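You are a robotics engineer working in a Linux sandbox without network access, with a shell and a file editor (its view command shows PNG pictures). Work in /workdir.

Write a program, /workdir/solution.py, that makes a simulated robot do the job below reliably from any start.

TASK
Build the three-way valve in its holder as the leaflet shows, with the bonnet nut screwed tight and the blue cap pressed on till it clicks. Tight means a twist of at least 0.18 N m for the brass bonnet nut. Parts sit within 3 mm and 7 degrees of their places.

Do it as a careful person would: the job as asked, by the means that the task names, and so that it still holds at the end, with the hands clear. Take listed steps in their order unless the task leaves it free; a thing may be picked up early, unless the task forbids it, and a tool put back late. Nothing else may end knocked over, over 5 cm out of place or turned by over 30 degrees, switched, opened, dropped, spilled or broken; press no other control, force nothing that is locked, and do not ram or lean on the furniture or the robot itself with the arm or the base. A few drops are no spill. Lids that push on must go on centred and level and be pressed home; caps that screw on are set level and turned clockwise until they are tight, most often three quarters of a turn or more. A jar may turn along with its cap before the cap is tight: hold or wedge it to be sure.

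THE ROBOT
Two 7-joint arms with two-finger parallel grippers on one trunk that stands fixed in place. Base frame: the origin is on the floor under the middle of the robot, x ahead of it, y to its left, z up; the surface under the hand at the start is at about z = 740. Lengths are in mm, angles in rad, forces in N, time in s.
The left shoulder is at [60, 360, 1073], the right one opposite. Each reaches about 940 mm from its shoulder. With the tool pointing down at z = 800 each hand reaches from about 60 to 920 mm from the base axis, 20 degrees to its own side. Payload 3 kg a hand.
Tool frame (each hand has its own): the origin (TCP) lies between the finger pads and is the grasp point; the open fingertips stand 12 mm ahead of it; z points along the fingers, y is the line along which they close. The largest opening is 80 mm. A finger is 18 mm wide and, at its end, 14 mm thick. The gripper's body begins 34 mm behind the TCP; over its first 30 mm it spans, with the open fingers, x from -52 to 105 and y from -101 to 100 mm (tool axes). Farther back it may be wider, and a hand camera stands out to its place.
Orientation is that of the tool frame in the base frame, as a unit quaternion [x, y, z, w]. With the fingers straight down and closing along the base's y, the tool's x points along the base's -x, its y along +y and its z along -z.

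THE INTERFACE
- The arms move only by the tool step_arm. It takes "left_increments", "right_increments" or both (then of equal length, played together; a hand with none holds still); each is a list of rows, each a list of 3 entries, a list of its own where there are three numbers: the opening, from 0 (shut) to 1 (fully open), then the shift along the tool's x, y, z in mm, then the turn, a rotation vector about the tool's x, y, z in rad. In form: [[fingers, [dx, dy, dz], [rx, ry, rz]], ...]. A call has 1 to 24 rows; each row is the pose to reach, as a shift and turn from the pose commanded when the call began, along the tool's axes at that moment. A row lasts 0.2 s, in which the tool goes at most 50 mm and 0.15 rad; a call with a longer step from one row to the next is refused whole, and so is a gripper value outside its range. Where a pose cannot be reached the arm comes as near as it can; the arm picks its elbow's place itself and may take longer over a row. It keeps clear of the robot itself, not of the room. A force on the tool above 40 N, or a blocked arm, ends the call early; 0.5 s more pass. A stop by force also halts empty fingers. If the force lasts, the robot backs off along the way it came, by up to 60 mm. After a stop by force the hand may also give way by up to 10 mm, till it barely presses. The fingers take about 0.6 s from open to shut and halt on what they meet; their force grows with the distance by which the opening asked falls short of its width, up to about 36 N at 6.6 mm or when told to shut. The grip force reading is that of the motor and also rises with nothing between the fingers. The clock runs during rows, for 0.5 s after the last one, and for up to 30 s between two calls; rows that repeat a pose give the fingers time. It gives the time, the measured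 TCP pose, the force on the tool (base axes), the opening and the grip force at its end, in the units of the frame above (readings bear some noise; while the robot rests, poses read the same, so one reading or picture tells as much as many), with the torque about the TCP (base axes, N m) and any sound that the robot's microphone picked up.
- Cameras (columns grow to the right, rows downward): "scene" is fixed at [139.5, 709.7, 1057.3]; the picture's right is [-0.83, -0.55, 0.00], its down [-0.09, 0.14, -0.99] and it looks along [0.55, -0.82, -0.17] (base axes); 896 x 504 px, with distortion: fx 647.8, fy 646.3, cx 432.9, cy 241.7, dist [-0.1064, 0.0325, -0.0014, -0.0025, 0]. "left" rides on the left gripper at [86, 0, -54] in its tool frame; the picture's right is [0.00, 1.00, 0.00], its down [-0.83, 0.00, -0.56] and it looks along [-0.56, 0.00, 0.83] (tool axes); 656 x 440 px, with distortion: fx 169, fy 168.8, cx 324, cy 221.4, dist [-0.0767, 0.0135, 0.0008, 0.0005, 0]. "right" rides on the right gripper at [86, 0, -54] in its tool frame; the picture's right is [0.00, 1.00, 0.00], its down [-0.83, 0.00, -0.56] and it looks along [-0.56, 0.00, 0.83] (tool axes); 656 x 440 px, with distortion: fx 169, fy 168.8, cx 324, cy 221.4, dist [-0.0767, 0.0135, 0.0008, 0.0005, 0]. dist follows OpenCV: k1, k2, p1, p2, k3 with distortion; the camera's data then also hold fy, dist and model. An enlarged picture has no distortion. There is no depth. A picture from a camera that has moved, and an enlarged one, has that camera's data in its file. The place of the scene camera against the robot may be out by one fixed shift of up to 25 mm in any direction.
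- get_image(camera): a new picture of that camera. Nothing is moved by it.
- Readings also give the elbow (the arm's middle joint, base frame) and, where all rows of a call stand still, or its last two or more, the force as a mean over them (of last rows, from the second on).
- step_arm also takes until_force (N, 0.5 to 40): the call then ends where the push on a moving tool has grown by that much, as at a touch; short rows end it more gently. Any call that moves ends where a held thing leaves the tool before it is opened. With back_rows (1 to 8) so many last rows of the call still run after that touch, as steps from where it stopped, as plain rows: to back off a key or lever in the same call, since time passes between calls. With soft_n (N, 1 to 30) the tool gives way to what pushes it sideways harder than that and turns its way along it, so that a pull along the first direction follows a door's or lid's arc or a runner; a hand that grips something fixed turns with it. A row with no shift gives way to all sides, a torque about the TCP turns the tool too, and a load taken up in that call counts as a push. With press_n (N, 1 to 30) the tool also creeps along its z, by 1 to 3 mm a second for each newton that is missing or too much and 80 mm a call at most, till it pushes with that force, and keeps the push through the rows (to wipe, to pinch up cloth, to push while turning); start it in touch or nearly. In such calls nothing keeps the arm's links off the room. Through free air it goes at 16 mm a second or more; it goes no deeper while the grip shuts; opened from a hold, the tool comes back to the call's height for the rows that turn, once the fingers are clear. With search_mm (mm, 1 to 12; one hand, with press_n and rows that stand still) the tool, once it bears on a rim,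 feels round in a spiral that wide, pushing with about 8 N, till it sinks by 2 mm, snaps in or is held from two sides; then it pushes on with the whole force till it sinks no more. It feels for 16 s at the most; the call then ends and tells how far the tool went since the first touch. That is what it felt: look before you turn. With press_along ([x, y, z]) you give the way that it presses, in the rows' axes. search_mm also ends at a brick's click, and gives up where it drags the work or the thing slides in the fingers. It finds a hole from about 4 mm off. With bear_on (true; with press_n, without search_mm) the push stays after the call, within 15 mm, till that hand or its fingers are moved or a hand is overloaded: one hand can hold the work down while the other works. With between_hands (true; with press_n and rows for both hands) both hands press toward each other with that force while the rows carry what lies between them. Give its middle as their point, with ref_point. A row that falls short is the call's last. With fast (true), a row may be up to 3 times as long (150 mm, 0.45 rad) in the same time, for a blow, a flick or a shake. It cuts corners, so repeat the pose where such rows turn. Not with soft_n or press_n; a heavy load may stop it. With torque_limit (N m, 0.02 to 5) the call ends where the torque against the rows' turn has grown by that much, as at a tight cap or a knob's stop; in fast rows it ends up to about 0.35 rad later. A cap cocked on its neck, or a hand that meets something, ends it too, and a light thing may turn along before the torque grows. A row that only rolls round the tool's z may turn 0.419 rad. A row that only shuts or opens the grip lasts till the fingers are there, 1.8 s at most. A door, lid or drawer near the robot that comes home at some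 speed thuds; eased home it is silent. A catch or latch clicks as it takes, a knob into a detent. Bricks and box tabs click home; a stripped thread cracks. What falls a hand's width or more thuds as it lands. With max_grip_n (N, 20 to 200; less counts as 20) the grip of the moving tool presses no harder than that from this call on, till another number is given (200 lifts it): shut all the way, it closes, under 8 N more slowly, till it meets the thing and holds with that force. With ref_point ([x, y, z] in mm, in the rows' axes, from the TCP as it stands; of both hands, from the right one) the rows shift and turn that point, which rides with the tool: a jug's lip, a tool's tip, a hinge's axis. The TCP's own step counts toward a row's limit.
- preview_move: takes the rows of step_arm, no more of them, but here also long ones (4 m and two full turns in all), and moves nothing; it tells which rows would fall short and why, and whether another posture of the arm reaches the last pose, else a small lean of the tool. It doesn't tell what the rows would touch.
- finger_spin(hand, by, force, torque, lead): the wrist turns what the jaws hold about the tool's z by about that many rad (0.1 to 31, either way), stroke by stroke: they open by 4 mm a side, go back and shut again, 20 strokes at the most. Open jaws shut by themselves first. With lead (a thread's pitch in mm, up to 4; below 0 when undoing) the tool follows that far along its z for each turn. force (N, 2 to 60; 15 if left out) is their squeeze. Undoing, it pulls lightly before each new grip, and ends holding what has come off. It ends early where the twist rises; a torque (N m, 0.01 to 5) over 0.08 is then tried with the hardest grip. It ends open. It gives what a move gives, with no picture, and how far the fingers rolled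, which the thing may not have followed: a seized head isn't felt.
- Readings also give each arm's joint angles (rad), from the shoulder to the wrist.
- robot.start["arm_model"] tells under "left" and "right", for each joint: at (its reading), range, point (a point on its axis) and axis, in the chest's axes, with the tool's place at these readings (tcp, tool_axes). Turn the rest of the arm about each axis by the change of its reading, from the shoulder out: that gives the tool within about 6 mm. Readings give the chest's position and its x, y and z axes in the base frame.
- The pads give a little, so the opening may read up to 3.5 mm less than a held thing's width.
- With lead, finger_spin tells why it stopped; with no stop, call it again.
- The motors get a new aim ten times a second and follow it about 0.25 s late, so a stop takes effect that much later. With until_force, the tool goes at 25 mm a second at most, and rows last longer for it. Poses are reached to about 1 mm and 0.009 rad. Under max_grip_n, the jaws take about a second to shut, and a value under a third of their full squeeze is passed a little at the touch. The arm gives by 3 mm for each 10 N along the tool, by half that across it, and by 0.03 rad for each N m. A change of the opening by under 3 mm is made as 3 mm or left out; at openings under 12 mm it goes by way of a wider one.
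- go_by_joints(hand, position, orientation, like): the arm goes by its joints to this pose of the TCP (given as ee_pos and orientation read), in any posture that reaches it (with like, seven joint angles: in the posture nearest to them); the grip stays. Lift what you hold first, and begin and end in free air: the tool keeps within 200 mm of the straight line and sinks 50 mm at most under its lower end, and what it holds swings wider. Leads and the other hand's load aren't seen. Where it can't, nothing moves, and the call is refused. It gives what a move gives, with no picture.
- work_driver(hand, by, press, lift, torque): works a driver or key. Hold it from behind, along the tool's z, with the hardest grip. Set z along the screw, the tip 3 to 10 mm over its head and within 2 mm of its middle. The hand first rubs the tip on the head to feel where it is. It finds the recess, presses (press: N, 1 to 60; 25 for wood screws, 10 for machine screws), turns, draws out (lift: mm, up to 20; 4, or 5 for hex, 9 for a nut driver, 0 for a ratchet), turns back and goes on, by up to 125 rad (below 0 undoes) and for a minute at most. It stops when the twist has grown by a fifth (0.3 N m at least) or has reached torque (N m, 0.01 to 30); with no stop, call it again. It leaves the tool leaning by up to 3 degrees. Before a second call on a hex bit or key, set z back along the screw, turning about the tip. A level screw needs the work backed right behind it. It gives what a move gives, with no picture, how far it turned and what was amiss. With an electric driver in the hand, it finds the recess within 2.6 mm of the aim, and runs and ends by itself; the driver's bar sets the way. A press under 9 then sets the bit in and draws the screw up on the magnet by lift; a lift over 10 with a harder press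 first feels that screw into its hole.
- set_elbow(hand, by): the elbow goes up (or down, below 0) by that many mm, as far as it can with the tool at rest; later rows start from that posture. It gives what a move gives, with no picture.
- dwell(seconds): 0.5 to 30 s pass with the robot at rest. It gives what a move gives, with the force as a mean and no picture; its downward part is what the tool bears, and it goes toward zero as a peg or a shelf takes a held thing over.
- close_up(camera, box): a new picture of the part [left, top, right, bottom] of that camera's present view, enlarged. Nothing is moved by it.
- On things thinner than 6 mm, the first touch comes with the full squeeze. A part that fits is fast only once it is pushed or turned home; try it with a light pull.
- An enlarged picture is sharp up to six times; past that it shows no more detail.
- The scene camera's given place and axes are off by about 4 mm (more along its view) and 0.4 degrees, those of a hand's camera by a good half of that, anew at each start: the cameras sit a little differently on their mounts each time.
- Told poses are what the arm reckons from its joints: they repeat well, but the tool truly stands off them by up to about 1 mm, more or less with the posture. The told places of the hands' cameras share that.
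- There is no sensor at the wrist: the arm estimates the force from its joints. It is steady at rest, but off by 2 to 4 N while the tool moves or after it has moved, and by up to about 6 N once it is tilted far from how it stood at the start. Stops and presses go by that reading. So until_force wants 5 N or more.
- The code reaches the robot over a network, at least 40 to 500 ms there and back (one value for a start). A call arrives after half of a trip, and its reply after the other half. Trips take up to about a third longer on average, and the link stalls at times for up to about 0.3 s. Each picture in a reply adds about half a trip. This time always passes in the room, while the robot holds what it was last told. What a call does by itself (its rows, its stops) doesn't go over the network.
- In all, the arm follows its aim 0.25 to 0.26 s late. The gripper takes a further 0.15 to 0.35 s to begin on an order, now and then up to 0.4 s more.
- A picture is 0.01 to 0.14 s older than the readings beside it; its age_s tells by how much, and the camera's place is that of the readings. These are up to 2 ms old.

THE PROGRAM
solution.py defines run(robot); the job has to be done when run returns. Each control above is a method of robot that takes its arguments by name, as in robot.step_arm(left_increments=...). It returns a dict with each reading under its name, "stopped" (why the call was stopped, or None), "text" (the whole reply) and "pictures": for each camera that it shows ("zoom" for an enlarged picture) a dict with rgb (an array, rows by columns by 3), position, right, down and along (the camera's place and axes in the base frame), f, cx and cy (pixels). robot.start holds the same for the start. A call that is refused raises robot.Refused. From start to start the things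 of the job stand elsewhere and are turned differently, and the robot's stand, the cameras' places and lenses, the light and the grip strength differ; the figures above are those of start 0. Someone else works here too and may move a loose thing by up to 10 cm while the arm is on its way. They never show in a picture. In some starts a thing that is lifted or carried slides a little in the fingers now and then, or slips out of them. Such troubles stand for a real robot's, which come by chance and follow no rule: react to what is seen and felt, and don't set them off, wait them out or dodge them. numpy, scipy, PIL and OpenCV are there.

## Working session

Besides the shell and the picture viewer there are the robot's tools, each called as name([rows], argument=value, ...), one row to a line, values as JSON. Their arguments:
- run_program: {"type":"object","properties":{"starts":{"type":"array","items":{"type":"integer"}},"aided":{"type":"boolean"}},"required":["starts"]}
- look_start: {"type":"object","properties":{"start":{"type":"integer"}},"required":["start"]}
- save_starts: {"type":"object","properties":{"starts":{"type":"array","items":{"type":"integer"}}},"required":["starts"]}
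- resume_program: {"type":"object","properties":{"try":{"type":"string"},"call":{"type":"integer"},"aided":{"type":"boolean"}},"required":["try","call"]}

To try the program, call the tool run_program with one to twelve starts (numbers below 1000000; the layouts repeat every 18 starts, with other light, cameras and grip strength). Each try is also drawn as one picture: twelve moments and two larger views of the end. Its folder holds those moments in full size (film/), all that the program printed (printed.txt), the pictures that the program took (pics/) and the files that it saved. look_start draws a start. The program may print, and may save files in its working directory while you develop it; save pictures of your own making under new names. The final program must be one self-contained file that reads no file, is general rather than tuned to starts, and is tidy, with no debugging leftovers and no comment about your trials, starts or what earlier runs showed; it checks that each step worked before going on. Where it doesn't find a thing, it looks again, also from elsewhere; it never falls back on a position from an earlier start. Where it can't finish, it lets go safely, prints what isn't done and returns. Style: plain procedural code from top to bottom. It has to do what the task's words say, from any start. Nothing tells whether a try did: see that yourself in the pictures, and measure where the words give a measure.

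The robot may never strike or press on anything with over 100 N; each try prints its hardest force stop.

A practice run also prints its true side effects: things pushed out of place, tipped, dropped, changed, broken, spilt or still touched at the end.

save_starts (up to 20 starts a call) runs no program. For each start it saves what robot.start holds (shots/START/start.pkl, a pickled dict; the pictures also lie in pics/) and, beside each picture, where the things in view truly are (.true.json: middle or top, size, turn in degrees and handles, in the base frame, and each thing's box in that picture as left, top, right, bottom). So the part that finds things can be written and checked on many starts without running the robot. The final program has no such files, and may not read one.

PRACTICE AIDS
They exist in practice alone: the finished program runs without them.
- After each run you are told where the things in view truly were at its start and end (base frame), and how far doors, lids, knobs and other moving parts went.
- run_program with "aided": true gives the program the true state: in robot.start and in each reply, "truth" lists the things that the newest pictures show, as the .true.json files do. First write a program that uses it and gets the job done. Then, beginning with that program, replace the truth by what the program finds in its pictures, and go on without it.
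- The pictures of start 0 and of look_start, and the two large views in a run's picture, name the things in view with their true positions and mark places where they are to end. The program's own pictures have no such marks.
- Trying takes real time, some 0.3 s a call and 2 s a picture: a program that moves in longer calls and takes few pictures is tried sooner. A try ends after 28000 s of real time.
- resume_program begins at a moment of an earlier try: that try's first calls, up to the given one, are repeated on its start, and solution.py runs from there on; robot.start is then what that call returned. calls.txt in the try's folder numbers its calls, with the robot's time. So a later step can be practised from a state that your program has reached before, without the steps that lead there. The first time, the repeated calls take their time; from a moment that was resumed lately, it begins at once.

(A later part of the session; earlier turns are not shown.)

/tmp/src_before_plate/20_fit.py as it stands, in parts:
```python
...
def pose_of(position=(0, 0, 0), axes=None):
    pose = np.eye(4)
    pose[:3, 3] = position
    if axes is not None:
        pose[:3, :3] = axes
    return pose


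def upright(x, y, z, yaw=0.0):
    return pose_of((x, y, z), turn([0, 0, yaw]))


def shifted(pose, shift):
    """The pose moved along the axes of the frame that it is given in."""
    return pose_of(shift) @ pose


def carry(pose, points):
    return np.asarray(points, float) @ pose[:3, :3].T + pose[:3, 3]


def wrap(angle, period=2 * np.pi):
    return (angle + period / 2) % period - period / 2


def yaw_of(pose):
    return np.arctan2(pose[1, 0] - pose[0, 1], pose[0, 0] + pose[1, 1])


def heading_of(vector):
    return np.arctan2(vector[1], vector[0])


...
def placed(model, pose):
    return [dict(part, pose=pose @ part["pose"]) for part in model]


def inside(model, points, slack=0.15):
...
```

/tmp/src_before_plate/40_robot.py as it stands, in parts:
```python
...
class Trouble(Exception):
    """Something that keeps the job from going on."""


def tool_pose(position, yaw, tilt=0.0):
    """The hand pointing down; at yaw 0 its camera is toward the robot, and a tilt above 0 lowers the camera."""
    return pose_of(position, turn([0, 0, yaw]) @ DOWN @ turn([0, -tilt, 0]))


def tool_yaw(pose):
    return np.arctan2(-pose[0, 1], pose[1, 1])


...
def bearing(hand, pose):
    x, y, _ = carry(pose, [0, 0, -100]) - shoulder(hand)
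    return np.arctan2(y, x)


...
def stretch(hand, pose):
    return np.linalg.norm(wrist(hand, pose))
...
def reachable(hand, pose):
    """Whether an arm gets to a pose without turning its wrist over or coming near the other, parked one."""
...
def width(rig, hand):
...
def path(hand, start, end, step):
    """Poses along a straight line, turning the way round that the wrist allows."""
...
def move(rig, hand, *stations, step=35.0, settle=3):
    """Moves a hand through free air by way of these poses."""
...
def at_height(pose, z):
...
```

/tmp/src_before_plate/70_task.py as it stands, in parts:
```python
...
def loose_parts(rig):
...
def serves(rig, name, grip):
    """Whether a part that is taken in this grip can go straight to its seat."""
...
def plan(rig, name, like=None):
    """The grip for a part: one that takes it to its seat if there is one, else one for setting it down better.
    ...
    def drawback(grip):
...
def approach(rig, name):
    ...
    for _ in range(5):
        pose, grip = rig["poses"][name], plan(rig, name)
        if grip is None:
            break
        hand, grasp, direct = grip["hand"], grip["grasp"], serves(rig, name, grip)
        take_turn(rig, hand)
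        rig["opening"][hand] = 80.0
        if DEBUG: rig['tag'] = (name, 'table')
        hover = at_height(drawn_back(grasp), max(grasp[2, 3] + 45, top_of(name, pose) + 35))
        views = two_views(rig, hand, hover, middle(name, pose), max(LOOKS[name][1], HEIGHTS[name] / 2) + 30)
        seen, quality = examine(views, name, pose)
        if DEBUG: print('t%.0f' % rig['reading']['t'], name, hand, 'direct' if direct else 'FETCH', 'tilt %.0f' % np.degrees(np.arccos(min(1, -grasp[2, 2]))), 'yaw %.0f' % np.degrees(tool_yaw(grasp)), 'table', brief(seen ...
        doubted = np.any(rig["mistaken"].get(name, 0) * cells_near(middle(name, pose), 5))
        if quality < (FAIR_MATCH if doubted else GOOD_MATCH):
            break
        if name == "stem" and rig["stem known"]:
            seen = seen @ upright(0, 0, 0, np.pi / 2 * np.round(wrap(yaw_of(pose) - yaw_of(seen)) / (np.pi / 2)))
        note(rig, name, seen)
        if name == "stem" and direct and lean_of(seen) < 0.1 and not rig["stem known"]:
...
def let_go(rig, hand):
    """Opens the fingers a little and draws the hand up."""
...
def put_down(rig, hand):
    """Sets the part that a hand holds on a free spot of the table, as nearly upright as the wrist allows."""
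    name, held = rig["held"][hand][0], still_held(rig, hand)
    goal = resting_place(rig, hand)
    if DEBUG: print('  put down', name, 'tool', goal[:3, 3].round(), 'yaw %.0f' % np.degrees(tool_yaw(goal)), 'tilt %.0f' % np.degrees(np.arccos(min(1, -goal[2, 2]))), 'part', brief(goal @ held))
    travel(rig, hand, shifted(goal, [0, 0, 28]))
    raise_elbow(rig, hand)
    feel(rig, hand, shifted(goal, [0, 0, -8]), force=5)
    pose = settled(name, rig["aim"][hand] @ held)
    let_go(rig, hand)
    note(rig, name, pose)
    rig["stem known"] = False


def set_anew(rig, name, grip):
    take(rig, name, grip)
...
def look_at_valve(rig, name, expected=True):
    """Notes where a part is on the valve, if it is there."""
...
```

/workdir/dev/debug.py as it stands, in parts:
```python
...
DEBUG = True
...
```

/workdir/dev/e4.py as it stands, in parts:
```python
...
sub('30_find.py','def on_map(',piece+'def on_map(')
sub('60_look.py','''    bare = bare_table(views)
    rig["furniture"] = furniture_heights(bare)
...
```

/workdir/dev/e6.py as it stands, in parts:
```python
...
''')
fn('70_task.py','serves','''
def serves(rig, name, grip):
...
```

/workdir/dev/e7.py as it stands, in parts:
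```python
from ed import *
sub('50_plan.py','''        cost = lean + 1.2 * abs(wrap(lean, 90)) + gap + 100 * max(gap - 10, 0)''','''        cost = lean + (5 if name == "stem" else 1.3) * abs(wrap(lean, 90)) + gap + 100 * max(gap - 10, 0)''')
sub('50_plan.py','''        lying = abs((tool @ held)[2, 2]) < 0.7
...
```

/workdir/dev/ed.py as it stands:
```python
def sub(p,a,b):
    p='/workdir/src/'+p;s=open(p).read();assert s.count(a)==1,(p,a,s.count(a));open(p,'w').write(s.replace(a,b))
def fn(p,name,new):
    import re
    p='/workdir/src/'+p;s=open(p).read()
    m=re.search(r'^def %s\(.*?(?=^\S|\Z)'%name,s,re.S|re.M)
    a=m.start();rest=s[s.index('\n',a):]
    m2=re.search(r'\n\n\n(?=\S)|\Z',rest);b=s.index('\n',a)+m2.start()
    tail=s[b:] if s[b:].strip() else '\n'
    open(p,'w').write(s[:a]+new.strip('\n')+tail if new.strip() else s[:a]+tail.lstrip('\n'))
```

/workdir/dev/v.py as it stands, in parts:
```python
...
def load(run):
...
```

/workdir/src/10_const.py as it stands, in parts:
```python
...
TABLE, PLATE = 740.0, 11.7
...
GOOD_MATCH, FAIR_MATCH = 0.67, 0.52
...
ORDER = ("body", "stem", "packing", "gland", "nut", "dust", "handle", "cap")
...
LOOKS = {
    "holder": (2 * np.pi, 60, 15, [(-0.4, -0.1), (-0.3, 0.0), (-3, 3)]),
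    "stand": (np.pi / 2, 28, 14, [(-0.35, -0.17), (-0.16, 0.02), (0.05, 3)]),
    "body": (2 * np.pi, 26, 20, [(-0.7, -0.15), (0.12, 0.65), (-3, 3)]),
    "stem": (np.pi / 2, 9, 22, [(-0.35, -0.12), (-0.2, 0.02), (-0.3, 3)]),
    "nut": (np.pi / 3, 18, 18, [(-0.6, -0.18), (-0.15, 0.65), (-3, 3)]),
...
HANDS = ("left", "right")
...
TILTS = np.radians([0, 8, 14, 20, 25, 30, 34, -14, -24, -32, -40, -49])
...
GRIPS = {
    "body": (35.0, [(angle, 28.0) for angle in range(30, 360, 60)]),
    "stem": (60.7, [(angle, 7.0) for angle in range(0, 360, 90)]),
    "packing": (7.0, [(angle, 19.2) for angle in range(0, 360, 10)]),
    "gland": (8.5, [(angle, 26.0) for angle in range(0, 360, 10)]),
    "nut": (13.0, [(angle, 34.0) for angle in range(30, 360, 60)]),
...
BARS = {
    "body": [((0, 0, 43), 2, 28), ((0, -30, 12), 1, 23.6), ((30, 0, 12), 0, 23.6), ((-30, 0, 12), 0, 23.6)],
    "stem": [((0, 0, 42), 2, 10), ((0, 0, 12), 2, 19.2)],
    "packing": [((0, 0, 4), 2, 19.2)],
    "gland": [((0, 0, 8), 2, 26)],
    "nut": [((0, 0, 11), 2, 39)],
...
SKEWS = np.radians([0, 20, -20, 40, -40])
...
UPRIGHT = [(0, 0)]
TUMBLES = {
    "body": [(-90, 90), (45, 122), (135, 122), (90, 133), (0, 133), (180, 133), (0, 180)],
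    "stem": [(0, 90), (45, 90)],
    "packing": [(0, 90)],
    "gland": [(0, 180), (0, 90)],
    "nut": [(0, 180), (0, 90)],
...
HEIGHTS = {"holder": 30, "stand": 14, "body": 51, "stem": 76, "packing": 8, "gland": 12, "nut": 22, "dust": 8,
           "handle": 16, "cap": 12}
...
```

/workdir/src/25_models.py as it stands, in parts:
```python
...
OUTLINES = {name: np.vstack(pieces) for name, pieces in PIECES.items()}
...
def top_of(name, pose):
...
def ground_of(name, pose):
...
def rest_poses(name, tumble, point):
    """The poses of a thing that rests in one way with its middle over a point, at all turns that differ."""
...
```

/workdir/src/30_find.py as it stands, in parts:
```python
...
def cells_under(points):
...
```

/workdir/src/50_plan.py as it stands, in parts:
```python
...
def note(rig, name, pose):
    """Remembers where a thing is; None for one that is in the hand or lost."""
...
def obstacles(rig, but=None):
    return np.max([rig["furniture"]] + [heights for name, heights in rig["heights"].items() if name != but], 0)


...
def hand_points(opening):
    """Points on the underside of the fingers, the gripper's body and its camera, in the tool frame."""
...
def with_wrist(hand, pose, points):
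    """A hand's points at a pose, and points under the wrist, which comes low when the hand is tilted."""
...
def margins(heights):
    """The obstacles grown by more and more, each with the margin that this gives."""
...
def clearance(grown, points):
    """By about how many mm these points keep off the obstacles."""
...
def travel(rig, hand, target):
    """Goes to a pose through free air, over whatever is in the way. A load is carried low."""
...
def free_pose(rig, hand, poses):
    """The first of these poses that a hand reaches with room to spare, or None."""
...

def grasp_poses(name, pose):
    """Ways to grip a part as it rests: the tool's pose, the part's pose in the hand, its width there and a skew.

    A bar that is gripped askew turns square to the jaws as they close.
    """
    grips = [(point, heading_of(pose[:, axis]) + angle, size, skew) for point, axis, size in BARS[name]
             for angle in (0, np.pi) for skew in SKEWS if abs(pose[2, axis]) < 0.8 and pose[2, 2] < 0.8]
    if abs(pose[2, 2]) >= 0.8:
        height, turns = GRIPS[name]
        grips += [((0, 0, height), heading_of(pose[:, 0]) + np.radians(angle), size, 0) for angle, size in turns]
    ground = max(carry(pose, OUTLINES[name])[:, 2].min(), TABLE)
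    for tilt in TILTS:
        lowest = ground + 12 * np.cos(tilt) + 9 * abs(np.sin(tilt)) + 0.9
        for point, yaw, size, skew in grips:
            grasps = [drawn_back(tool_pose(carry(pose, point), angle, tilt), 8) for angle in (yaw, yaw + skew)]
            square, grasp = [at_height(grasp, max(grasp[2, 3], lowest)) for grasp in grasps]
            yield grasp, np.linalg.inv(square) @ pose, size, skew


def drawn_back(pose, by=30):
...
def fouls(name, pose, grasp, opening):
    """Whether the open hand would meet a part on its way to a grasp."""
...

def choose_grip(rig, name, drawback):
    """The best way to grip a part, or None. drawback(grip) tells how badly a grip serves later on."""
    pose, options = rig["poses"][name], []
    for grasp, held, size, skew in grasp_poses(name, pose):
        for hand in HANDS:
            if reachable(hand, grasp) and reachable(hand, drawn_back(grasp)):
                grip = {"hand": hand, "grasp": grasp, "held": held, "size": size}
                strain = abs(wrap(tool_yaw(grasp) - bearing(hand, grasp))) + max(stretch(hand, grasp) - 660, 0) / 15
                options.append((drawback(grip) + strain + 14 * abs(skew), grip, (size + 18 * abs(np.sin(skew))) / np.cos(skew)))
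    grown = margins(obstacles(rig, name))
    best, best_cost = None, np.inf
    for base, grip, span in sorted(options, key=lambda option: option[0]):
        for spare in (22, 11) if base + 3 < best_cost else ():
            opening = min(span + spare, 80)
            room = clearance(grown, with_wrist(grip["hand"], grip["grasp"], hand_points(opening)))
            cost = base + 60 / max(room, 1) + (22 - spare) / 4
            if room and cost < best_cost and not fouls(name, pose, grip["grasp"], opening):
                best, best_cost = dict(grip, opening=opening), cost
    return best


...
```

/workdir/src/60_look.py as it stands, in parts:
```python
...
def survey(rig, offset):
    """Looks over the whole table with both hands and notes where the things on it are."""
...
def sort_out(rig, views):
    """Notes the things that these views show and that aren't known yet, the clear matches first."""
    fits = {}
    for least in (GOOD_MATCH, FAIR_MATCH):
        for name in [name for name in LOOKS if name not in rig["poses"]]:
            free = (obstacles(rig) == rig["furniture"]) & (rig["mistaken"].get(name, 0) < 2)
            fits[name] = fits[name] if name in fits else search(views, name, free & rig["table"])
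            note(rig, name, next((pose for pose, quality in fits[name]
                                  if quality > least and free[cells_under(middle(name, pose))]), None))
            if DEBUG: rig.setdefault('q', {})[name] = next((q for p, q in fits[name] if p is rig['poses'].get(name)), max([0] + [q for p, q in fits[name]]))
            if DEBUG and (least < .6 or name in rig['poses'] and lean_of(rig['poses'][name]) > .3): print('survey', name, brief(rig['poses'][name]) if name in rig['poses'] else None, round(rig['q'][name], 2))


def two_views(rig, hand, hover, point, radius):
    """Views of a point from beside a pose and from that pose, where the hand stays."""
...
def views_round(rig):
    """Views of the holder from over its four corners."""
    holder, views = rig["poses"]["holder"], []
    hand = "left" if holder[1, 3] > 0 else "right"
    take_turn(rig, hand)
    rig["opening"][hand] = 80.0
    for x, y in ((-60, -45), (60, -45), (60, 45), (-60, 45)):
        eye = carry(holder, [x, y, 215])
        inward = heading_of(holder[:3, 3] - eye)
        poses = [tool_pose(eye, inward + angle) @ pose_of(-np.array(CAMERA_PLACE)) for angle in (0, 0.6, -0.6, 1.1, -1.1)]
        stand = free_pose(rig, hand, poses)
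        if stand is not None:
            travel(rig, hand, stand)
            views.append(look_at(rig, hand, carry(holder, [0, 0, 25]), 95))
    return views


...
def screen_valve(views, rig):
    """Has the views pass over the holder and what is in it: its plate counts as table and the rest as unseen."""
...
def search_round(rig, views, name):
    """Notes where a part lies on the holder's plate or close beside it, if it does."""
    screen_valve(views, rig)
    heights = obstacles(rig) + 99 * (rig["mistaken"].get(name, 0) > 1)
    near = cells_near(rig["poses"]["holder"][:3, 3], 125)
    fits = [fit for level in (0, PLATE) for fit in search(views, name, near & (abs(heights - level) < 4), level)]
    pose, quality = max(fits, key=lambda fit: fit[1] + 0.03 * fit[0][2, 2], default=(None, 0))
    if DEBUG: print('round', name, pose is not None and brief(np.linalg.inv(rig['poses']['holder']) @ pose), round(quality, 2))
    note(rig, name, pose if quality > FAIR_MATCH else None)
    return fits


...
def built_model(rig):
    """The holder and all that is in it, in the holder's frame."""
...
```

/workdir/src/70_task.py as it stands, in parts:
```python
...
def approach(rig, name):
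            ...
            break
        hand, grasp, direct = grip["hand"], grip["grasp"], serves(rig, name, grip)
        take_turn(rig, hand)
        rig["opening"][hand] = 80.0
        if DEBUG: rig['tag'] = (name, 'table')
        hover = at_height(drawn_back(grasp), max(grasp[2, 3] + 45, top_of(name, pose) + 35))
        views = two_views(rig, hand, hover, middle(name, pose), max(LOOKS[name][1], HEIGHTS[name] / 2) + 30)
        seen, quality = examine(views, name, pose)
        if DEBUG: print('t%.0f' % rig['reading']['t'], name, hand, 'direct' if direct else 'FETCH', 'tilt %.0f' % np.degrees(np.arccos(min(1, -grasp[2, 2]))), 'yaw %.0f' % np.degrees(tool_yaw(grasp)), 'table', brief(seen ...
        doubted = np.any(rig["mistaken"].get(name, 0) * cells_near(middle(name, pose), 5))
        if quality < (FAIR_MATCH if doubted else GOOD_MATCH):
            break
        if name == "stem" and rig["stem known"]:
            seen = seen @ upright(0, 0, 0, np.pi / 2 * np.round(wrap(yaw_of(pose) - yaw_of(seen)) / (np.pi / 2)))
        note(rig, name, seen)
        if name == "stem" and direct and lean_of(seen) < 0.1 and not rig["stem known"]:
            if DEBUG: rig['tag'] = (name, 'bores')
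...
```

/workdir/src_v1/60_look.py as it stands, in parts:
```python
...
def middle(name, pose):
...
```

```bash
cd /workdir && python3 - <<'EOF'
import sys; sys.path.insert(0,'dev')
from ed import *
sub('60_look.py','''    note(rig, name, pose if quality > FAIR_MATCH else None)
    return fits
''','''    note(rig, name, pose if quality > FAIR_MATCH else None)
''')
fn('50_plan.py','grasp_poses','''
def grasp_poses(name, pose, slide):
    """Ways to grip a part as it rests: the tool's pose, the part's pose in the hand, its width there and a skew.

    A bar that is gripped askew turns square to the jaws as they close. With slide (mm), the pads grip off their middle.
    """
    grips = [(point, heading_of(pose[:, axis]) + angle, size, skew) for point, axis, size in BARS[name]
             for angle in (0, np.pi) for skew in SKEWS if abs(pose[2, axis]) < 0.8 and pose[2, 2] < 0.8]
    if abs(pose[2, 2]) >= 0.8:
        height, turns = GRIPS[name]
        grips += [((0, 0, height), heading_of(pose[:, 0]) + np.radians(angle), size, 0) for angle, size in turns]
    for tilt in TILTS:
        lowest = ground_of(name, pose) + 12 * np.cos(tilt) + 9 * abs(np.sin(tilt)) + 0.9
        for point, yaw, size, skew in grips:
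            grasps = [tool_pose(carry(pose, point), angle, tilt) @ pose_of([slide, 0, -8]) for angle in (yaw, yaw + skew)]
            square, grasp = [at_height(grasp, max(grasp[2, 3], lowest)) for grasp in grasps]
            yield grasp, np.linalg.inv(square) @ pose, size, skew
''')
fn('50_plan.py','choose_grip','''
def best_grip(rig, name, grasps, drawback):
    pose, options = rig["poses"][name], []
    for grasp, held, size, skew in grasps:
        for hand in HANDS:
            if reachable(hand, grasp) and reachable(hand, drawn_back(grasp)):
                grip = {"hand": hand, "grasp": grasp, "held": held, "size": size}
                strain = abs(wrap(tool_yaw(grasp) - bearing(hand, grasp))) + max(stretch(hand, grasp) - 660, 0) / 15
                span = (size + 18 * abs(np.sin(skew))) / np.cos(skew)
                options.append((drawback(grip) + strain + 14 * abs(skew), grip, span))
    level = ground_of(name, pose) - TABLE
    over = obstacles(rig, name) - level
    grown = margins(over * (over > 3.5))
    best, best_cost = None, np.inf
    for base, grip, span in sorted(options, key=lambda option: option[0]):
        for spare in (22, 11) if base + 3 < best_cost else ():
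            opening = min(span + spare, 80)
            room = clearance(grown, with_wrist(grip["hand"], grip["grasp"], hand_points(opening)) - [0, 0, level])
            cost = base + 60 / max(room, 1) + (22 - spare) / 4
            if room and cost < best_cost and not fouls(name, pose, grip["grasp"], opening):
                best, best_cost = dict(grip, opening=opening), cost
    return best


def choose_grip(rig, name, drawback):
    """The best way to grip a part, or None. drawback(grip) tells how badly a grip serves later on."""
    grasps = [grasp_poses(name, rig["poses"][name], slide) for slide in (0, 4.5, -4.5)]
    return best_grip(rig, name, grasps[0], drawback) or best_grip(rig, name, [*grasps[1], *grasps[2]], drawback)
''')
EOF
cat > dev/mc2.py <<'EOF'
from p1 import *
import time
rng=np.random.default_rng(int(sys.argv[1]))
runs=['031_start36','031_start37','031_start38','031_start39','031_start40','030_start30']
R=[load(r)['rig'] for r in runs]
for k in range(int(sys.argv[2])):
    D=R[rng.integers(len(R))]
    name=ORDER[rng.integers(1,8)]
    built=list(ORDER[:ORDER.index(name)])
    rig={'poses':{},'heights':{},'built':built,'furniture':D['furniture'],'table':D['table'],'mistaken':{}}
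    for n in ['holder','stand']+built: note(rig,n,D['poses'][n])
    H=rig['poses']['holder'];ob=obstacles(rig)
    tumbles=UPRIGHT*3+TUMBLES[name];tumble=tumbles[rng.integers(len(tumbles))]
    level=PLATE*(rng.random()<.5)
    for _ in range(3000):
        xy=rng.uniform(-1,1,2)*[100,80]
        if level and (abs(xy[0])>69 or abs(xy[1])>51): continue
        ps=rest_poses(name,tumble,carry(H,[*xy,level]));p=ps[rng.integers(len(ps))]
        pts=carry(p,OUTLINES[name])
        model=placed(built_model(rig),H)
        if inside(model,pts,0.3).any(): continue
        if not level and (not inside(model,pts,-8).any() or abs(xy[0])<70 and abs(xy[1])<52): continue
        if ob[cells_under(middle(name,p))]>level+4: continue
        break
    else: continue
    note(rig,name,p);t0=time.time();g=plan(rig,name)
    print(name,tumble,'level',level,xy.round(),'->',None if g is None else (g['hand'],'tilt %.0f'%np.degrees(np.arcsin(g['grasp'][2,0])),'off',g['held'][:3,3].round(1),'open',g['opening'],serves(rig,name,g)),'%.1fs'%(time.time()-t0),flush=True)
EOF
cd dev; export OMP_NUM_THREADS=1 OPENBLAS_NUM_THREADS=1; (python3 mc2.py 1 40 > /tmp/m1.txt & python3 mc2.py 2 40 > /tmp/m2.txt; wait); cat /tmp/m1.txt /tmp/m2.txt | sort
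```

```text
cap (0, 0) level 0.0 [ 50. -67.] -> ('right', 'tilt 0', 'off', array([ 0. ,  0. , 13.6]), 'open', np.float64(40.0), True) 0.4s
cap (0, 0) level 0.0 [51. 61.] -> ('right', 'tilt 0', 'off', array([-4.5,  0. , 13.3]), 'open', np.float64(40.0), True) 1.8s
cap (0, 0) level 11.7 [ 59. -29.] -> ('right', 'tilt -20', 'off', array([ 2.6,  0. , 15.3]), 'open', np.float64(40.0), False) 2.2s
cap (0, 0) level 11.7 [ 64. -32.] -> ('right', 'tilt -20', 'off', array([ 2.6,  0. , 15.3]), 'open', np.float64(40.0), False) 2.0s
cap (0, 0) level 11.7 [ 67. -23.] -> ('right', 'tilt -20', 'off', array([ 2.6,  0. , 15.3]), 'open', np.float64(40.0), False) 1.8s
cap (0, 0) level 11.7 [-63. -41.] -> ('left', 'tilt -25', 'off', array([ 3.5,  0. , 15.5]), 'open', np.float64(40.0), False) 1.4s
cap (0, 0) level 11.7 [10. 48.] -> ('right', 'tilt -25', 'off', array([ 3.5,  0. , 15.5]), 'open', np.float64(40.0), False) 1.5s
cap (0, 0) level 11.7 [42. 43.] -> ('right', 'tilt -20', 'off', array([ 2.6, -0. , 15.3]), 'open', np.float64(40.0), False) 1.7s
cap (0, 90) level 0.0 [-28. -65.] -> ('right', 'tilt -8', 'off', array([ 5. , -0. ,  7.3]), 'open', np.float64(60.60112456917206), False) 1.3s
cap (0, 90) level 0.0 [-55. -65.] -> ('right', 'tilt -34', 'off', array([-3.8,  0. , 11.3]), 'open', np.float64(47.70666412135806), False) 1.2s
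cap (0, 90) level 0.0 [-83. -30.] -> ('left', 'tilt 0', 'off', array([0.5, 0. , 8. ]), 'open', np.float64(40.0), False) 3.6s
cap (0, 90) level 11.7 [ 54. -46.] -> None 3.8s
cap (0, 90) level 11.7 [-60. -34.] -> ('right', 'tilt 49', 'off', array([ 2.3,  0. , 12.6]), 'open', np.float64(40.0), False) 0.9s
cap (0, 90) level 11.7 [-67. -36.] -> ('left', 'tilt -34', 'off', array([-4.,  0., 11.]), 'open', np.float64(60.60112456917206), False) 1.0s
cap (0, 90) level 11.7 [16. 50.] -> ('right', 'tilt -25', 'off', array([4.5, 0. , 5.9]), 'open', np.float64(47.70666412135806), False) 1.2s
dust (0, 0) level 0.0 [ 85. -69.] -> ('right', 'tilt 0', 'off', array([ 0. ,  0. , 13.2]), 'open', np.float64(46.0), True) 0.5s
dust (0, 0) level 0.0 [ 88. -13.] -> ('right', 'tilt -8', 'off', array([ 0.9,  0. , 14.7]), 'open', np.float64(46.0), False) 2.1s
dust (0, 0) level 0.0 [-26.  69.] -> ('right', 'tilt -8', 'off', array([ 0.9,  0. , 14.7]), 'open', np.float64(46.0), False) 2.0s
dust (0, 0) level 0.0 [-85.  -2.] -> ('left', 'tilt -8', 'off', array([ 0.9,  0. , 14.6]), 'open', np.float64(46.0), False) 2.4s
dust (0, 0) level 0.0 [88.  1.] -> ('right', 'tilt -8', 'off', array([ 0.9,  0. , 14.4]), 'open', np.float64(46.0), False) 1.7s
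dust (0, 0) level 11.7 [ 65. -35.] -> ('right', 'tilt 0', 'off', array([ 0. ,  0. , 13.2]), 'open', np.float64(46.0), True) 0.6s
dust (0, 0) level 11.7 [-61.  22.] -> ('left', 'tilt -20', 'off', array([ 2.6,  0. , 15.3]), 'open', np.float64(46.0), False) 1.1s
dust (0, 0) level 11.7 [-69. -18.] -> ('left', 'tilt -8', 'off', array([ 0.9, -0. , 14.1]), 'open', np.float64(46.0), False) 2.1s
dust (0, 90) level 11.7 [-58. -12.] -> ('left', 'tilt -34', 'off', array([-7.8, -0. , 10.2]), 'open', np.float64(68.43356830516572), False) 3.6s
dust (0, 90) level 11.7 [37. 46.] -> ('right', 'tilt 49', 'off', array([ 2.6, -0. , 11. ]), 'open', np.float64(68.43356830516572), False) 0.9s
gland (0, 0) level 0.0 [-85. -39.] -> ('left', 'tilt 0', 'off', array([ 0. ,  0. , 16.5]), 'open', np.float64(48.0), True) 0.5s
gland (0, 0) level 0.0 [86. 20.] -> ('right', 'tilt -8', 'off', array([ 1.2,  0. , 16.4]), 'open', np.float64(48.0), False) 2.2s
gland (0, 0) level 11.7 [-53.  48.] -> ('right', 'tilt 0', 'off', array([ 0. ,  0. , 16.5]), 'open', np.float64(48.0), True) 0.6s
gland (0, 0) level 11.7 [-62. -14.] -> ('left', 'tilt -8', 'off', array([ 1.2,  0. , 16.4]), 'open', np.float64(48.0), False) 1.8s
gland (0, 0) level 11.7 [58. 41.] -> ('right', 'tilt 0', 'off', array([ 0. ,  0. , 16.5]), 'open', np.float64(48.0), True) 0.4s
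gland (0, 0) level 11.7 [65. -3.] -> ('right', 'tilt -8', 'off', array([ 1.2,  0. , 16.4]), 'open', np.float64(48.0), False) 2.2s
gland (0, 180) level 0.0 [72. 64.] -> ('right', 'tilt -34', 'off', array([-1.4,  0. ,  6. ]), 'open', np.float64(48.0), False) 2.7s
gland (0, 90) level 0.0 [-15.  67.] -> ('right', 'tilt -8', 'off', array([3.4, 0. , 6.9]), 'open', np.float64(56.22008630116535), False) 2.2s
gland (0, 90) level 0.0 [-28. -66.] -> None 3.4s
gland (0, 90) level 0.0 [-86.   0.] -> ('left', 'tilt 0', 'off', array([3.5, 0. , 8. ]), 'open', np.float64(60.04438288383029), False) 4.3s
gland (0, 90) level 0.0 [-91.  52.] -> ('left', 'tilt -34', 'off', array([-6.6,  0. , 12.5]), 'open', np.float64(71.04438288383028), False) 1.1s
handle (0, 0) level 11.7 [68. 36.] -> ('right', 'tilt 0', 'off', array([ 0. ,  0. , 13.2]), 'open', np.float64(44.0), True) 0.2s
handle (0, 180) level 0.0 [ 57. -68.] -> None 5.0s
handle (0, 180) level 0.0 [86. 55.] -> ('right', 'tilt 49', 'off', array([3.6, 0. , 4.9]), 'open', np.float64(78.0), False) 1.2s
handle (75, 90) level 11.7 [-66.  40.] -> ('left', 'tilt -14', 'off', array([ 9.7, -0. ,  5.6]), 'open', 80, False) 0.7s
handle (75, 90) level 11.7 [67.  3.] -> ('right', 'tilt -20', 'off', array([9.4, 0. , 4.6]), 'open', 80, False) 1.2s
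handle (90, 154) level 11.7 [ 60. -27.] -> None 6.3s
handle (90, 90) level 0.0 [-98.  -5.] -> ('left', 'tilt -34', 'off', array([-8.3,  0. , 13.6]), 'open', 80, False) 0.9s
handle (90, 90) level 0.0 [60. 80.] -> ('right', 'tilt -8', 'off', array([-14.4,  -0. ,   9.4]), 'open', 80, False) 2.7s
handle (90, 90) level 11.7 [-47.  34.] -> ('left', 'tilt -30', 'off', array([8.7, 0. , 3. ]), 'open', 80, False) 1.1s
nut (0, 0) level 0.0 [-93.  43.] -> ('left', 'tilt 0', 'off', array([ 0.,  0., 21.]), 'open', np.float64(56.0), True) 0.1s
nut (0, 0) level 11.7 [-18.  48.] -> ('right', 'tilt -25', 'off', array([ 5.5,  0. , 19.8]), 'open', np.float64(56.0), False) 0.3s
nut (0, 0) level 11.7 [-66.   3.] -> ('left', 'tilt -8', 'off', array([ 1.8,  0. , 20.9]), 'open', np.float64(56.0), False) 0.4s
nut (0, 0) level 11.7 [-68.  29.] -> ('left', 'tilt -14', 'off', array([ 3.1,  0. , 20.6]), 'open', np.float64(56.0), False) 0.4s
nut (0, 0) level 11.7 [15. 49.] -> ('right', 'tilt -14', 'off', array([-1.4,  0. , 20.6]), 'open', np.float64(56.0), False) 1.0s
nut (0, 180) level 0.0 [-89. -46.] -> ('left', 'tilt -20', 'off', array([-4.4,  0. , -4.2]), 'open', np.float64(56.0), False) 0.6s
nut (0, 180) level 11.7 [-10.  49.] -> ('right', 'tilt -25', 'off', array([-5.5, -0. , -3.8]), 'open', np.float64(56.0), False) 0.8s
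nut (0, 180) level 11.7 [25. 44.] -> ('right', 'tilt 49', 'off', array([10.8, -0. ,  2.6]), 'open', np.float64(56.0), False) 1.9s
nut (0, 90) level 0.0 [91. 51.] -> ('right', 'tilt -34', 'off', array([-9.1, -0. , 14.2]), 'open', 80, False) 0.9s
nut (0, 90) level 11.7 [-13.  49.] -> ('right', 'tilt 40', 'off', array([-8.4,  0. ,  0.9]), 'open', 80, False) 1.4s
packing (0, 0) level 0.0 [ 20. -62.] -> ('right', 'tilt -14', 'off', array([-2.5,  0. , 16.2]), 'open', np.float64(41.2), False) 6.0s
packing (0, 0) level 0.0 [-14. -64.] -> ('left', 'tilt 40', 'off', array([-6.6,  0. , 15.9]), 'open', np.float64(41.2), False) 1.8s
packing (0, 0) level 0.0 [-47.  63.] -> ('left', 'tilt 0', 'off', array([ 4.5,  0. , 15. ]), 'open', np.float64(41.2), True) 2.0s
packing (0, 0) level 0.0 [-50. -68.] -> ('right', 'tilt 0', 'off', array([ 0.,  0., 15.]), 'open', np.float64(41.2), True) 0.5s
packing (0, 0) level 0.0 [-82.  16.] -> ('left', 'tilt -8', 'off', array([-3.5,  0. , 15.4]), 'open', np.float64(41.2), False) 5.9s
packing (0, 0) level 0.0 [45. 68.] -> ('right', 'tilt 0', 'off', array([ 0.,  0., 15.]), 'open', np.float64(41.2), True) 0.5s
packing (0, 0) level 11.7 [ 3. 47.] -> None 5.1s
packing (0, 0) level 11.7 [-64.  37.] -> ('right', 'tilt 0', 'off', array([-0., -0., 15.]), 'open', np.float64(41.2), True) 0.5s
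packing (0, 0) level 11.7 [28. 49.] -> ('right', 'tilt -30', 'off', array([ 4.4,  0. , 15.7]), 'open', np.float64(41.2), False) 2.0s
packing (0, 0) level 11.7 [43. 43.] -> ('right', 'tilt -20', 'off', array([ 2.6, -0. , 15.3]), 'open', np.float64(41.2), False) 1.5s
packing (0, 0) level 11.7 [60.  1.] -> ('right', 'tilt -14', 'off', array([ 1.7,  0. , 14.8]), 'open', np.float64(41.2), False) 1.8s
packing (0, 0) level 11.7 [66. 50.] -> ('right', 'tilt 0', 'off', array([ 0.,  0., 15.]), 'open', np.float64(41.2), True) 0.3s
packing (0, 90) level 0.0 [77. 54.] -> ('right', 'tilt 32', 'off', array([-3.4,  0. ,  5.9]), 'open', np.float64(48.98367744832915), False) 1.1s
packing (0, 90) level 11.7 [68. 39.] -> ('right', 'tilt -25', 'off', array([3.6, 0. , 6.3]), 'open', np.float64(62.16761331637079), False) 1.3s
stem (0, 0) level 0.0 [83.  2.] -> ('right', 'tilt 0', 'off', array([ 0. , -0. , 68.7]), 'open', np.float64(29.0), True) 0.1s
stem (0, 0) level 11.7 [-45.  43.] -> ('left', 'tilt 0', 'off', array([ 0. ,  0. , 68.7]), 'open', np.float64(29.0), True) 0.1s
stem (0, 0) level 11.7 [-57. -14.] -> ('left', 'tilt 0', 'off', array([ 0. ,  0. , 68.7]), 'open', np.float64(29.0), True) 0.1s
stem (0, 0) level 11.7 [-7. 47.] -> ('left', 'tilt 0', 'off', array([ 0. ,  0. , 68.7]), 'open', np.float64(29.0), True) 0.1s
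stem (0, 0) level 11.7 [60.  4.] -> ('right', 'tilt 0', 'off', array([ 0. ,  0. , 68.7]), 'open', np.float64(29.0), True) 0.1s
stem (0, 90) level 0.0 [56. 69.] -> None 7.3s
stem (0, 90) level 11.7 [-69. -45.] -> ('right', 'tilt 40', 'off', array([32.1,  0. , 35.1]), 'open', np.float64(32.0), False) 1.8s
stem (0, 90) level 11.7 [-8. 49.] -> ('right', 'tilt 14', 'off', array([-11.6,   0. ,   5.1]), 'open', np.float64(62.16761331637079), False) 2.0s
stem (45, 90) level 0.0 [-97.  63.] -> ('left', 'tilt 40', 'off', array([31.7,  0. , 35.5]), 'open', np.float64(39.19324194155077), False) 2.2s
stem (45, 90) level 0.0 [35. 72.] -> None 6.0s
stem (45, 90) level 11.7 [33. 41.] -> ('right', 'tilt 49', 'off', array([-8.4,  0. , -0.6]), 'open', np.float64(62.16761331637079), False) 2.6s
```

```bash
cd /workdir && python3 - <<'EOF'
import sys; sys.path.insert(0,'dev')
from ed import *
sub('40_robot.py','''    """Something that keeps the job from going on."""
''','''    """Something that keeps the job from going on."""


class Lost(Trouble):
    """A thing that isn't found anywhere."""
''')
fn('70_task.py','find','''
def by_the_holder(rig, point, distance):
    return "holder" in rig["poses"] and np.linalg.norm(point[:2] - rig["poses"]["holder"][:2, 3]) < distance


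def find(rig, name):
    """Looks for a thing whose place isn't known: on the valve, round it and on the table, from new places each time."""
    for offset in (0, -60, 70):
        nearby = any(by_the_holder(rig, aim[:3, 3], np.inf if offset else 200) for aim in rig["aim"].values())
        if name not in rig["poses"] and nearby and name == loose_parts(rig)[0]:
            look_at_valve(rig, name, expected=False)
        if name not in rig["poses"] and nearby:
            search_round(rig, views_round(rig), name)
        if name not in rig["poses"]:
            survey(rig, offset)
    if name not in rig["poses"]:
        raise Lost(f"the {name} isn't found")
    return True
''')
sub('70_task.py','''        hover = at_height(drawn_back(grasp), max(grasp[2, 3] + 45, top_of(name, pose) + 35))
        views = two_views(rig, hand, hover, middle(name, pose), max(LOOKS[name][1], HEIGHTS[name] / 2) + 30)
''','''        lowest = at_height(drawn_back(grasp), max(grasp[2, 3] + 45, top_of(name, pose) + 35))
        hover = free_pose(rig, hand, [shifted(lowest, [0, 0, rise]) for rise in (0, 25, 50, 75)])
        views = two_views(rig, hand, lowest if hover is None else hover, middle(name, pose),
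                          max(LOOKS[name][1], HEIGHTS[name] / 2) + 30)
        if by_the_holder(rig, middle(name, pose), 120):
            screen_valve(views, rig)
''')
sub('70_task.py','''            rig["stem known"] = False
        if rig["bumps"] > 2:
            break
''','''            rig["stem known"] = False
            if isinstance(trouble, Lost) or rig["bumps"] > 2:
                break
''')
sub('60_look.py','''    rig["opening"][hand] = 80.0
    for x, y in ((-60''','''    rig["opening"][hand] = 80.0
    if DEBUG: rig['tag'] = ('round',)
    for x, y in ((-60''')
EOF
cat > dev/x_plate.py <<'EOF'
RNG = np.random.default_rng()
DROPPED = set()
plain_carry = carry_to_valve
def carry_to_valve(rig, hand, name):
    if name in DROPPED or name in ('body', 'stem') or RNG.random() > 0.7:
        DROPPED.add(name)
        return plain_carry(rig, hand, name)
    DROPPED.add(name)
    H, held = rig['poses']['holder'], rig['held'][hand][1]
    r = LOOKS[name][1]
    for _ in range(50):
        k = RNG.integers(4)
        out = RNG.random() < 0.35
        s = RNG.choice([-1, 1])
        xy = [s * (72 + r if out else RNG.uniform(47 + r, 67)), RNG.uniform(-45, 45)] if k < 2 else [RNG.uniform(-60, 60), s * (54 + r)] if out else [RNG.uniform(-60, 60), RNG.uniform(27 + r, 49)]
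        poses = [carry(H, [*xy, z]) for z in np.arange(0 if out else 12, 130, 6) + 3]
        poses = [upright(*p, yaw_of(rig['aim'][hand] @ held) + a) @ np.linalg.inv(held) for p in poses for a in np.radians([0, 30, -30, 60, -60, 90, -90])]
        grown, points = margins(obstacles(rig)), hand_points(width(rig, hand) + 12)
        goal = next((p for p in poses if reachable(hand, p) and clearance(grown, with_wrist(hand, p, points)) >= 2), None)
        if goal is not None and (goal @ held)[2, 3] < 800: break
    travel(rig, hand, at_height(goal, 900)); move(rig, hand, goal, step=15)
    print('NOTE drop', name, 'at', carry(np.linalg.inv(H), (goal @ held)[:3, 3]).round())
    let_go(rig, hand)
    raise Trouble('INJECTED drop')
EOF
sed -i 's/|NOTE"/|NOTE|^round"/' dev/sum.sh
dev/mk.sh dev/x_plate.py
```

```text
(no output)
```

run_program(starts=[0,2,7,12])

```text
start 0: the program ran to its end; ended at 1218 s after 507 calls; force stops 0; side effects: none; picture: runs/033_start0/film.png
truly, at the start (base frame, mm): green-marked valve body middle [534.0, 86.0, 765.0], turned 141.0 degrees; steel valve stem middle [804.0, 126.0, 778.0], turned -88.0 degrees; white packing ring middle [766.0, 170.0, 744.0], turned 7.0 degrees; black steel gland middle [775.0, -259.0, 746.0], turned -145.0 degrees; yellow dust ring middle [680.0, 48.0, 744.0], turned -59.0 degrees; red wing handle middle [896.0, -324.0, 748.0], turned 165.0 degrees; brass bonnet nut middle [778.0, -149.0, 751.0], turned 55.0 degrees; blue stem cap middle [641.0, -229.0, 746.0], turned 50.0 degrees; plug stand middle [700.0, 200.0, 747.0], turned -90.0 degrees
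truly, at the end (base frame, mm): green-marked valve body middle [638.0, -80.0, 795.0], turned -90.0 degrees; steel valve stem middle [650.0, -80.0, 825.0], turned -91.0 degrees; white packing ring middle [650.0, -80.0, 814.0], turned 0.0 degrees; black steel gland middle [649.0, -80.0, 824.0], turned -95.0 degrees; yellow dust ring middle [680.0, 48.0, 744.0], turned -59.0 degrees; red wing handle middle [819.0, -370.0, 748.0], turned 171.0 degrees; brass bonnet nut middle [722.0, -119.0, 751.0], turned 59.0 degrees; blue stem cap middle [641.0, -229.0, 746.0], turned 50.0 degrees
                                                                                                                                                                                                                                                                                                                                                                                                                                                                                                                                                                                                                                                                                                                                                                                                                                                                                                                                                                                                                                                                                                                                                                                                                                                                                                                                                                                                                                                                                                                                                                                                                                                                                                                                                                                                                                                                                 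                                                                                                                                                                                                                                                                                                                                                                                                                                                                                                                                                                                                                                                                                                                 =

start 2: the program ran to its end; ended at 1097 s after 476 calls; force stops 0; side effects: none; picture: runs/033_start2/film.png
truly, at the start (base frame, mm): green-marked valve body middle [447.0, 78.0, 765.0], turned -9.0 degrees; steel valve stem middle [656.0, 248.0, 778.0], turned -96.0 degrees; white packing ring middle [713.0, 95.0, 744.0], turned 50.0 degrees; black steel gland middle [744.0, 238.0, 746.0], turned 11.0 degrees; yellow dust ring middle [642.0, -104.0, 744.0], turned -165.0 degrees; red wing handle middle [521.0, -218.0, 748.0], turned -68.0 degrees; brass bonnet nut middle [329.0, -198.0, 751.0], turned -16.0 degrees; blue stem cap middle [405.0, -384.0, 746.0], turned -117.0 degrees; plug stand middle [600.0, 200.0, 747.0], turned -90.0 degrees
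truly, at the end (base frame, mm): green-marked valve body middle [538.0, -80.0, 795.0], turned -91.0 degrees; steel valve stem middle [550.0, -80.0, 824.0], turned -91.0 degrees; white packing ring middle [551.0, -81.0, 814.0], turned 88.0 degrees; black steel gland middle [550.0, -80.0, 824.0], turned 21.0 degrees; yellow dust ring middle [550.0, -80.0, 838.0], turned -164.0 degrees; red wing handle middle [616.0, -484.0, 748.0], turned -83.0 degrees; brass bonnet nut middle [550.0, -81.0, 823.0], turned -58.0 degrees; blue stem cap middle [405.0, -384.0, 746.0], turned -117.0 degrees; plug stand middle [600.0, 200.0, 747.0], turned -90.0 degrees; leaflet middle [924.0, -56.0, 873.0], turned -96.0 degrees; parts bin middle [910.0, -560.0, 802.0], turned -90.0 degrees
                                                                                                                                                                                                                                                                                                                                                                                                                                                                                                                                                                                                                                                                                                                                                                                                                                                                                                                                                                                                                                                                                                                                                                                                                                                                                                                                                                                                                                                                                                                                                                                                                                                                                   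                                                                                                                                                                                                                                                                                                                                                                                                                                                                                                                                                                                                                                                                                                                                                                                                                                                                                                               =

start 7: the program ran to its end; ended at 1156 s after 460 calls; force stops 0; side effects: none; picture: runs/033_start7/film.png
truly, at the start (base frame, mm): green-marked valve body middle [734.0, 22.0, 765.0], turned -56.0 degrees; steel valve stem middle [652.0, 269.0, 778.0], turned -172.0 degrees; white packing ring middle [723.0, 251.0, 744.0], turned -74.0 degrees; black steel gland middle [554.0, 186.0, 746.0], turned 164.0 degrees; yellow dust ring middle [523.0, -40.0, 744.0], turned -149.0 degrees; red wing handle middle [796.0, -114.0, 748.0], turned -47.0 degrees; brass bonnet nut middle [486.0, 77.0, 751.0], turned -39.0 degrees; blue stem cap middle [687.0, -78.0, 746.0], turned 168.0 degrees; plug stand middle [650.0, 350.0, 747.0], turned -90.0 degrees
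truly, at the end (base frame, mm): green-marked valve body middle [588.0, 69.0, 795.0], turned -91.0 degrees; steel valve stem middle [600.0, 69.0, 824.0], turned -91.0 degrees; white packing ring middle [600.0, 69.0, 814.0], turned -47.0 degrees; black steel gland middle [601.0, 69.0, 824.0], turned -126.0 degrees; yellow dust ring middle [600.0, 70.0, 838.0], turned -149.0 degrees; red wing handle middle [600.0, 69.0, 850.0], turned -90.0 degrees; brass bonnet nut middle [600.0, 69.0, 823.0], turned -84.0 degrees; blue stem cap middle [600.0, 69.0, 861.0], turned -122.0 degrees; plug stand middle [650.0, 350.0, 747.0], turned -90.0 degrees
                                                                                                                                                                                                                                                                                                                                                                                                                                                                                                                                                                                                                                                                                                                                                                                                                                                                                                                                                                                                                                                                                                                                                                                                                                                                                                                                                                                                                                                                                                                                                                                                                                                                                                                                                                                                                     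                                                                                                                                                                                                                                                                                                                                                                                                                                                                                                                                                                                                                                                                                                                                                                             =

start 12: the program ran to its end; ended at 1333 s after 491 calls; force stops 0; side effects: none; picture: runs/033_start12/film.png
truly, at the start (base frame, mm): green-marked valve body middle [705.0, 232.0, 765.0], turned 136.0 degrees; steel valve stem middle [527.0, 188.0, 778.0], turned 166.0 degrees; white packing ring middle [642.0, -9.0, 744.0], turned -137.0 degrees; black steel gland middle [499.0, 119.0, 746.0], turned 139.0 degrees; yellow dust ring middle [606.0, -127.0, 744.0], turned -180.0 degrees; red wing handle middle [580.0, -223.0, 748.0], turned -68.0 degrees; brass bonnet nut middle [361.0, -98.0, 751.0], turned -177.0 degrees; blue stem cap middle [720.0, 103.0, 746.0], turned 96.0 degrees; plug stand middle [600.0, 300.0, 747.0], turned -90.0 degrees; leaflet middle [886.0, 34.0, 873.0], turned -96.0 degrees
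truly, at the end (base frame, mm): green-marked valve body middle [538.0, 20.0, 795.0], turned -91.0 degrees; steel valve stem middle [550.0, 20.0, 824.0], turned -90.0 degrees; white packing ring middle [551.0, 20.0, 814.0], turned -151.0 degrees; black steel gland middle [550.0, 20.0, 824.0], turned 125.0 degrees; yellow dust ring middle [550.0, 20.0, 838.0], turned 180.0 degrees; red wing handle middle [551.0, 19.0, 850.0], turned 90.0 degrees; brass bonnet nut middle [550.0, 19.0, 823.0], turned 117.0 degrees; blue stem cap middle [550.0, 20.0, 861.0], turned 26.0 degrees; plug stand middle [600.0, 300.0, 747.0], turned -90.0 degrees
                                                                                                                                                                                                                                                                                                                                                                                                                                                                                                                                                                                                                                                                                                                                                                                                                                                                                                                                                                                                                                                                                                                                                                                                                                                                                                                                                                                                                                                                                                                                                                                                                                                                                                                                                                                                                         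                                                                                                                                                                                                                                                                                                                                                                                                                                                                                                                                                                                                                                                                                                                                                                         =
```

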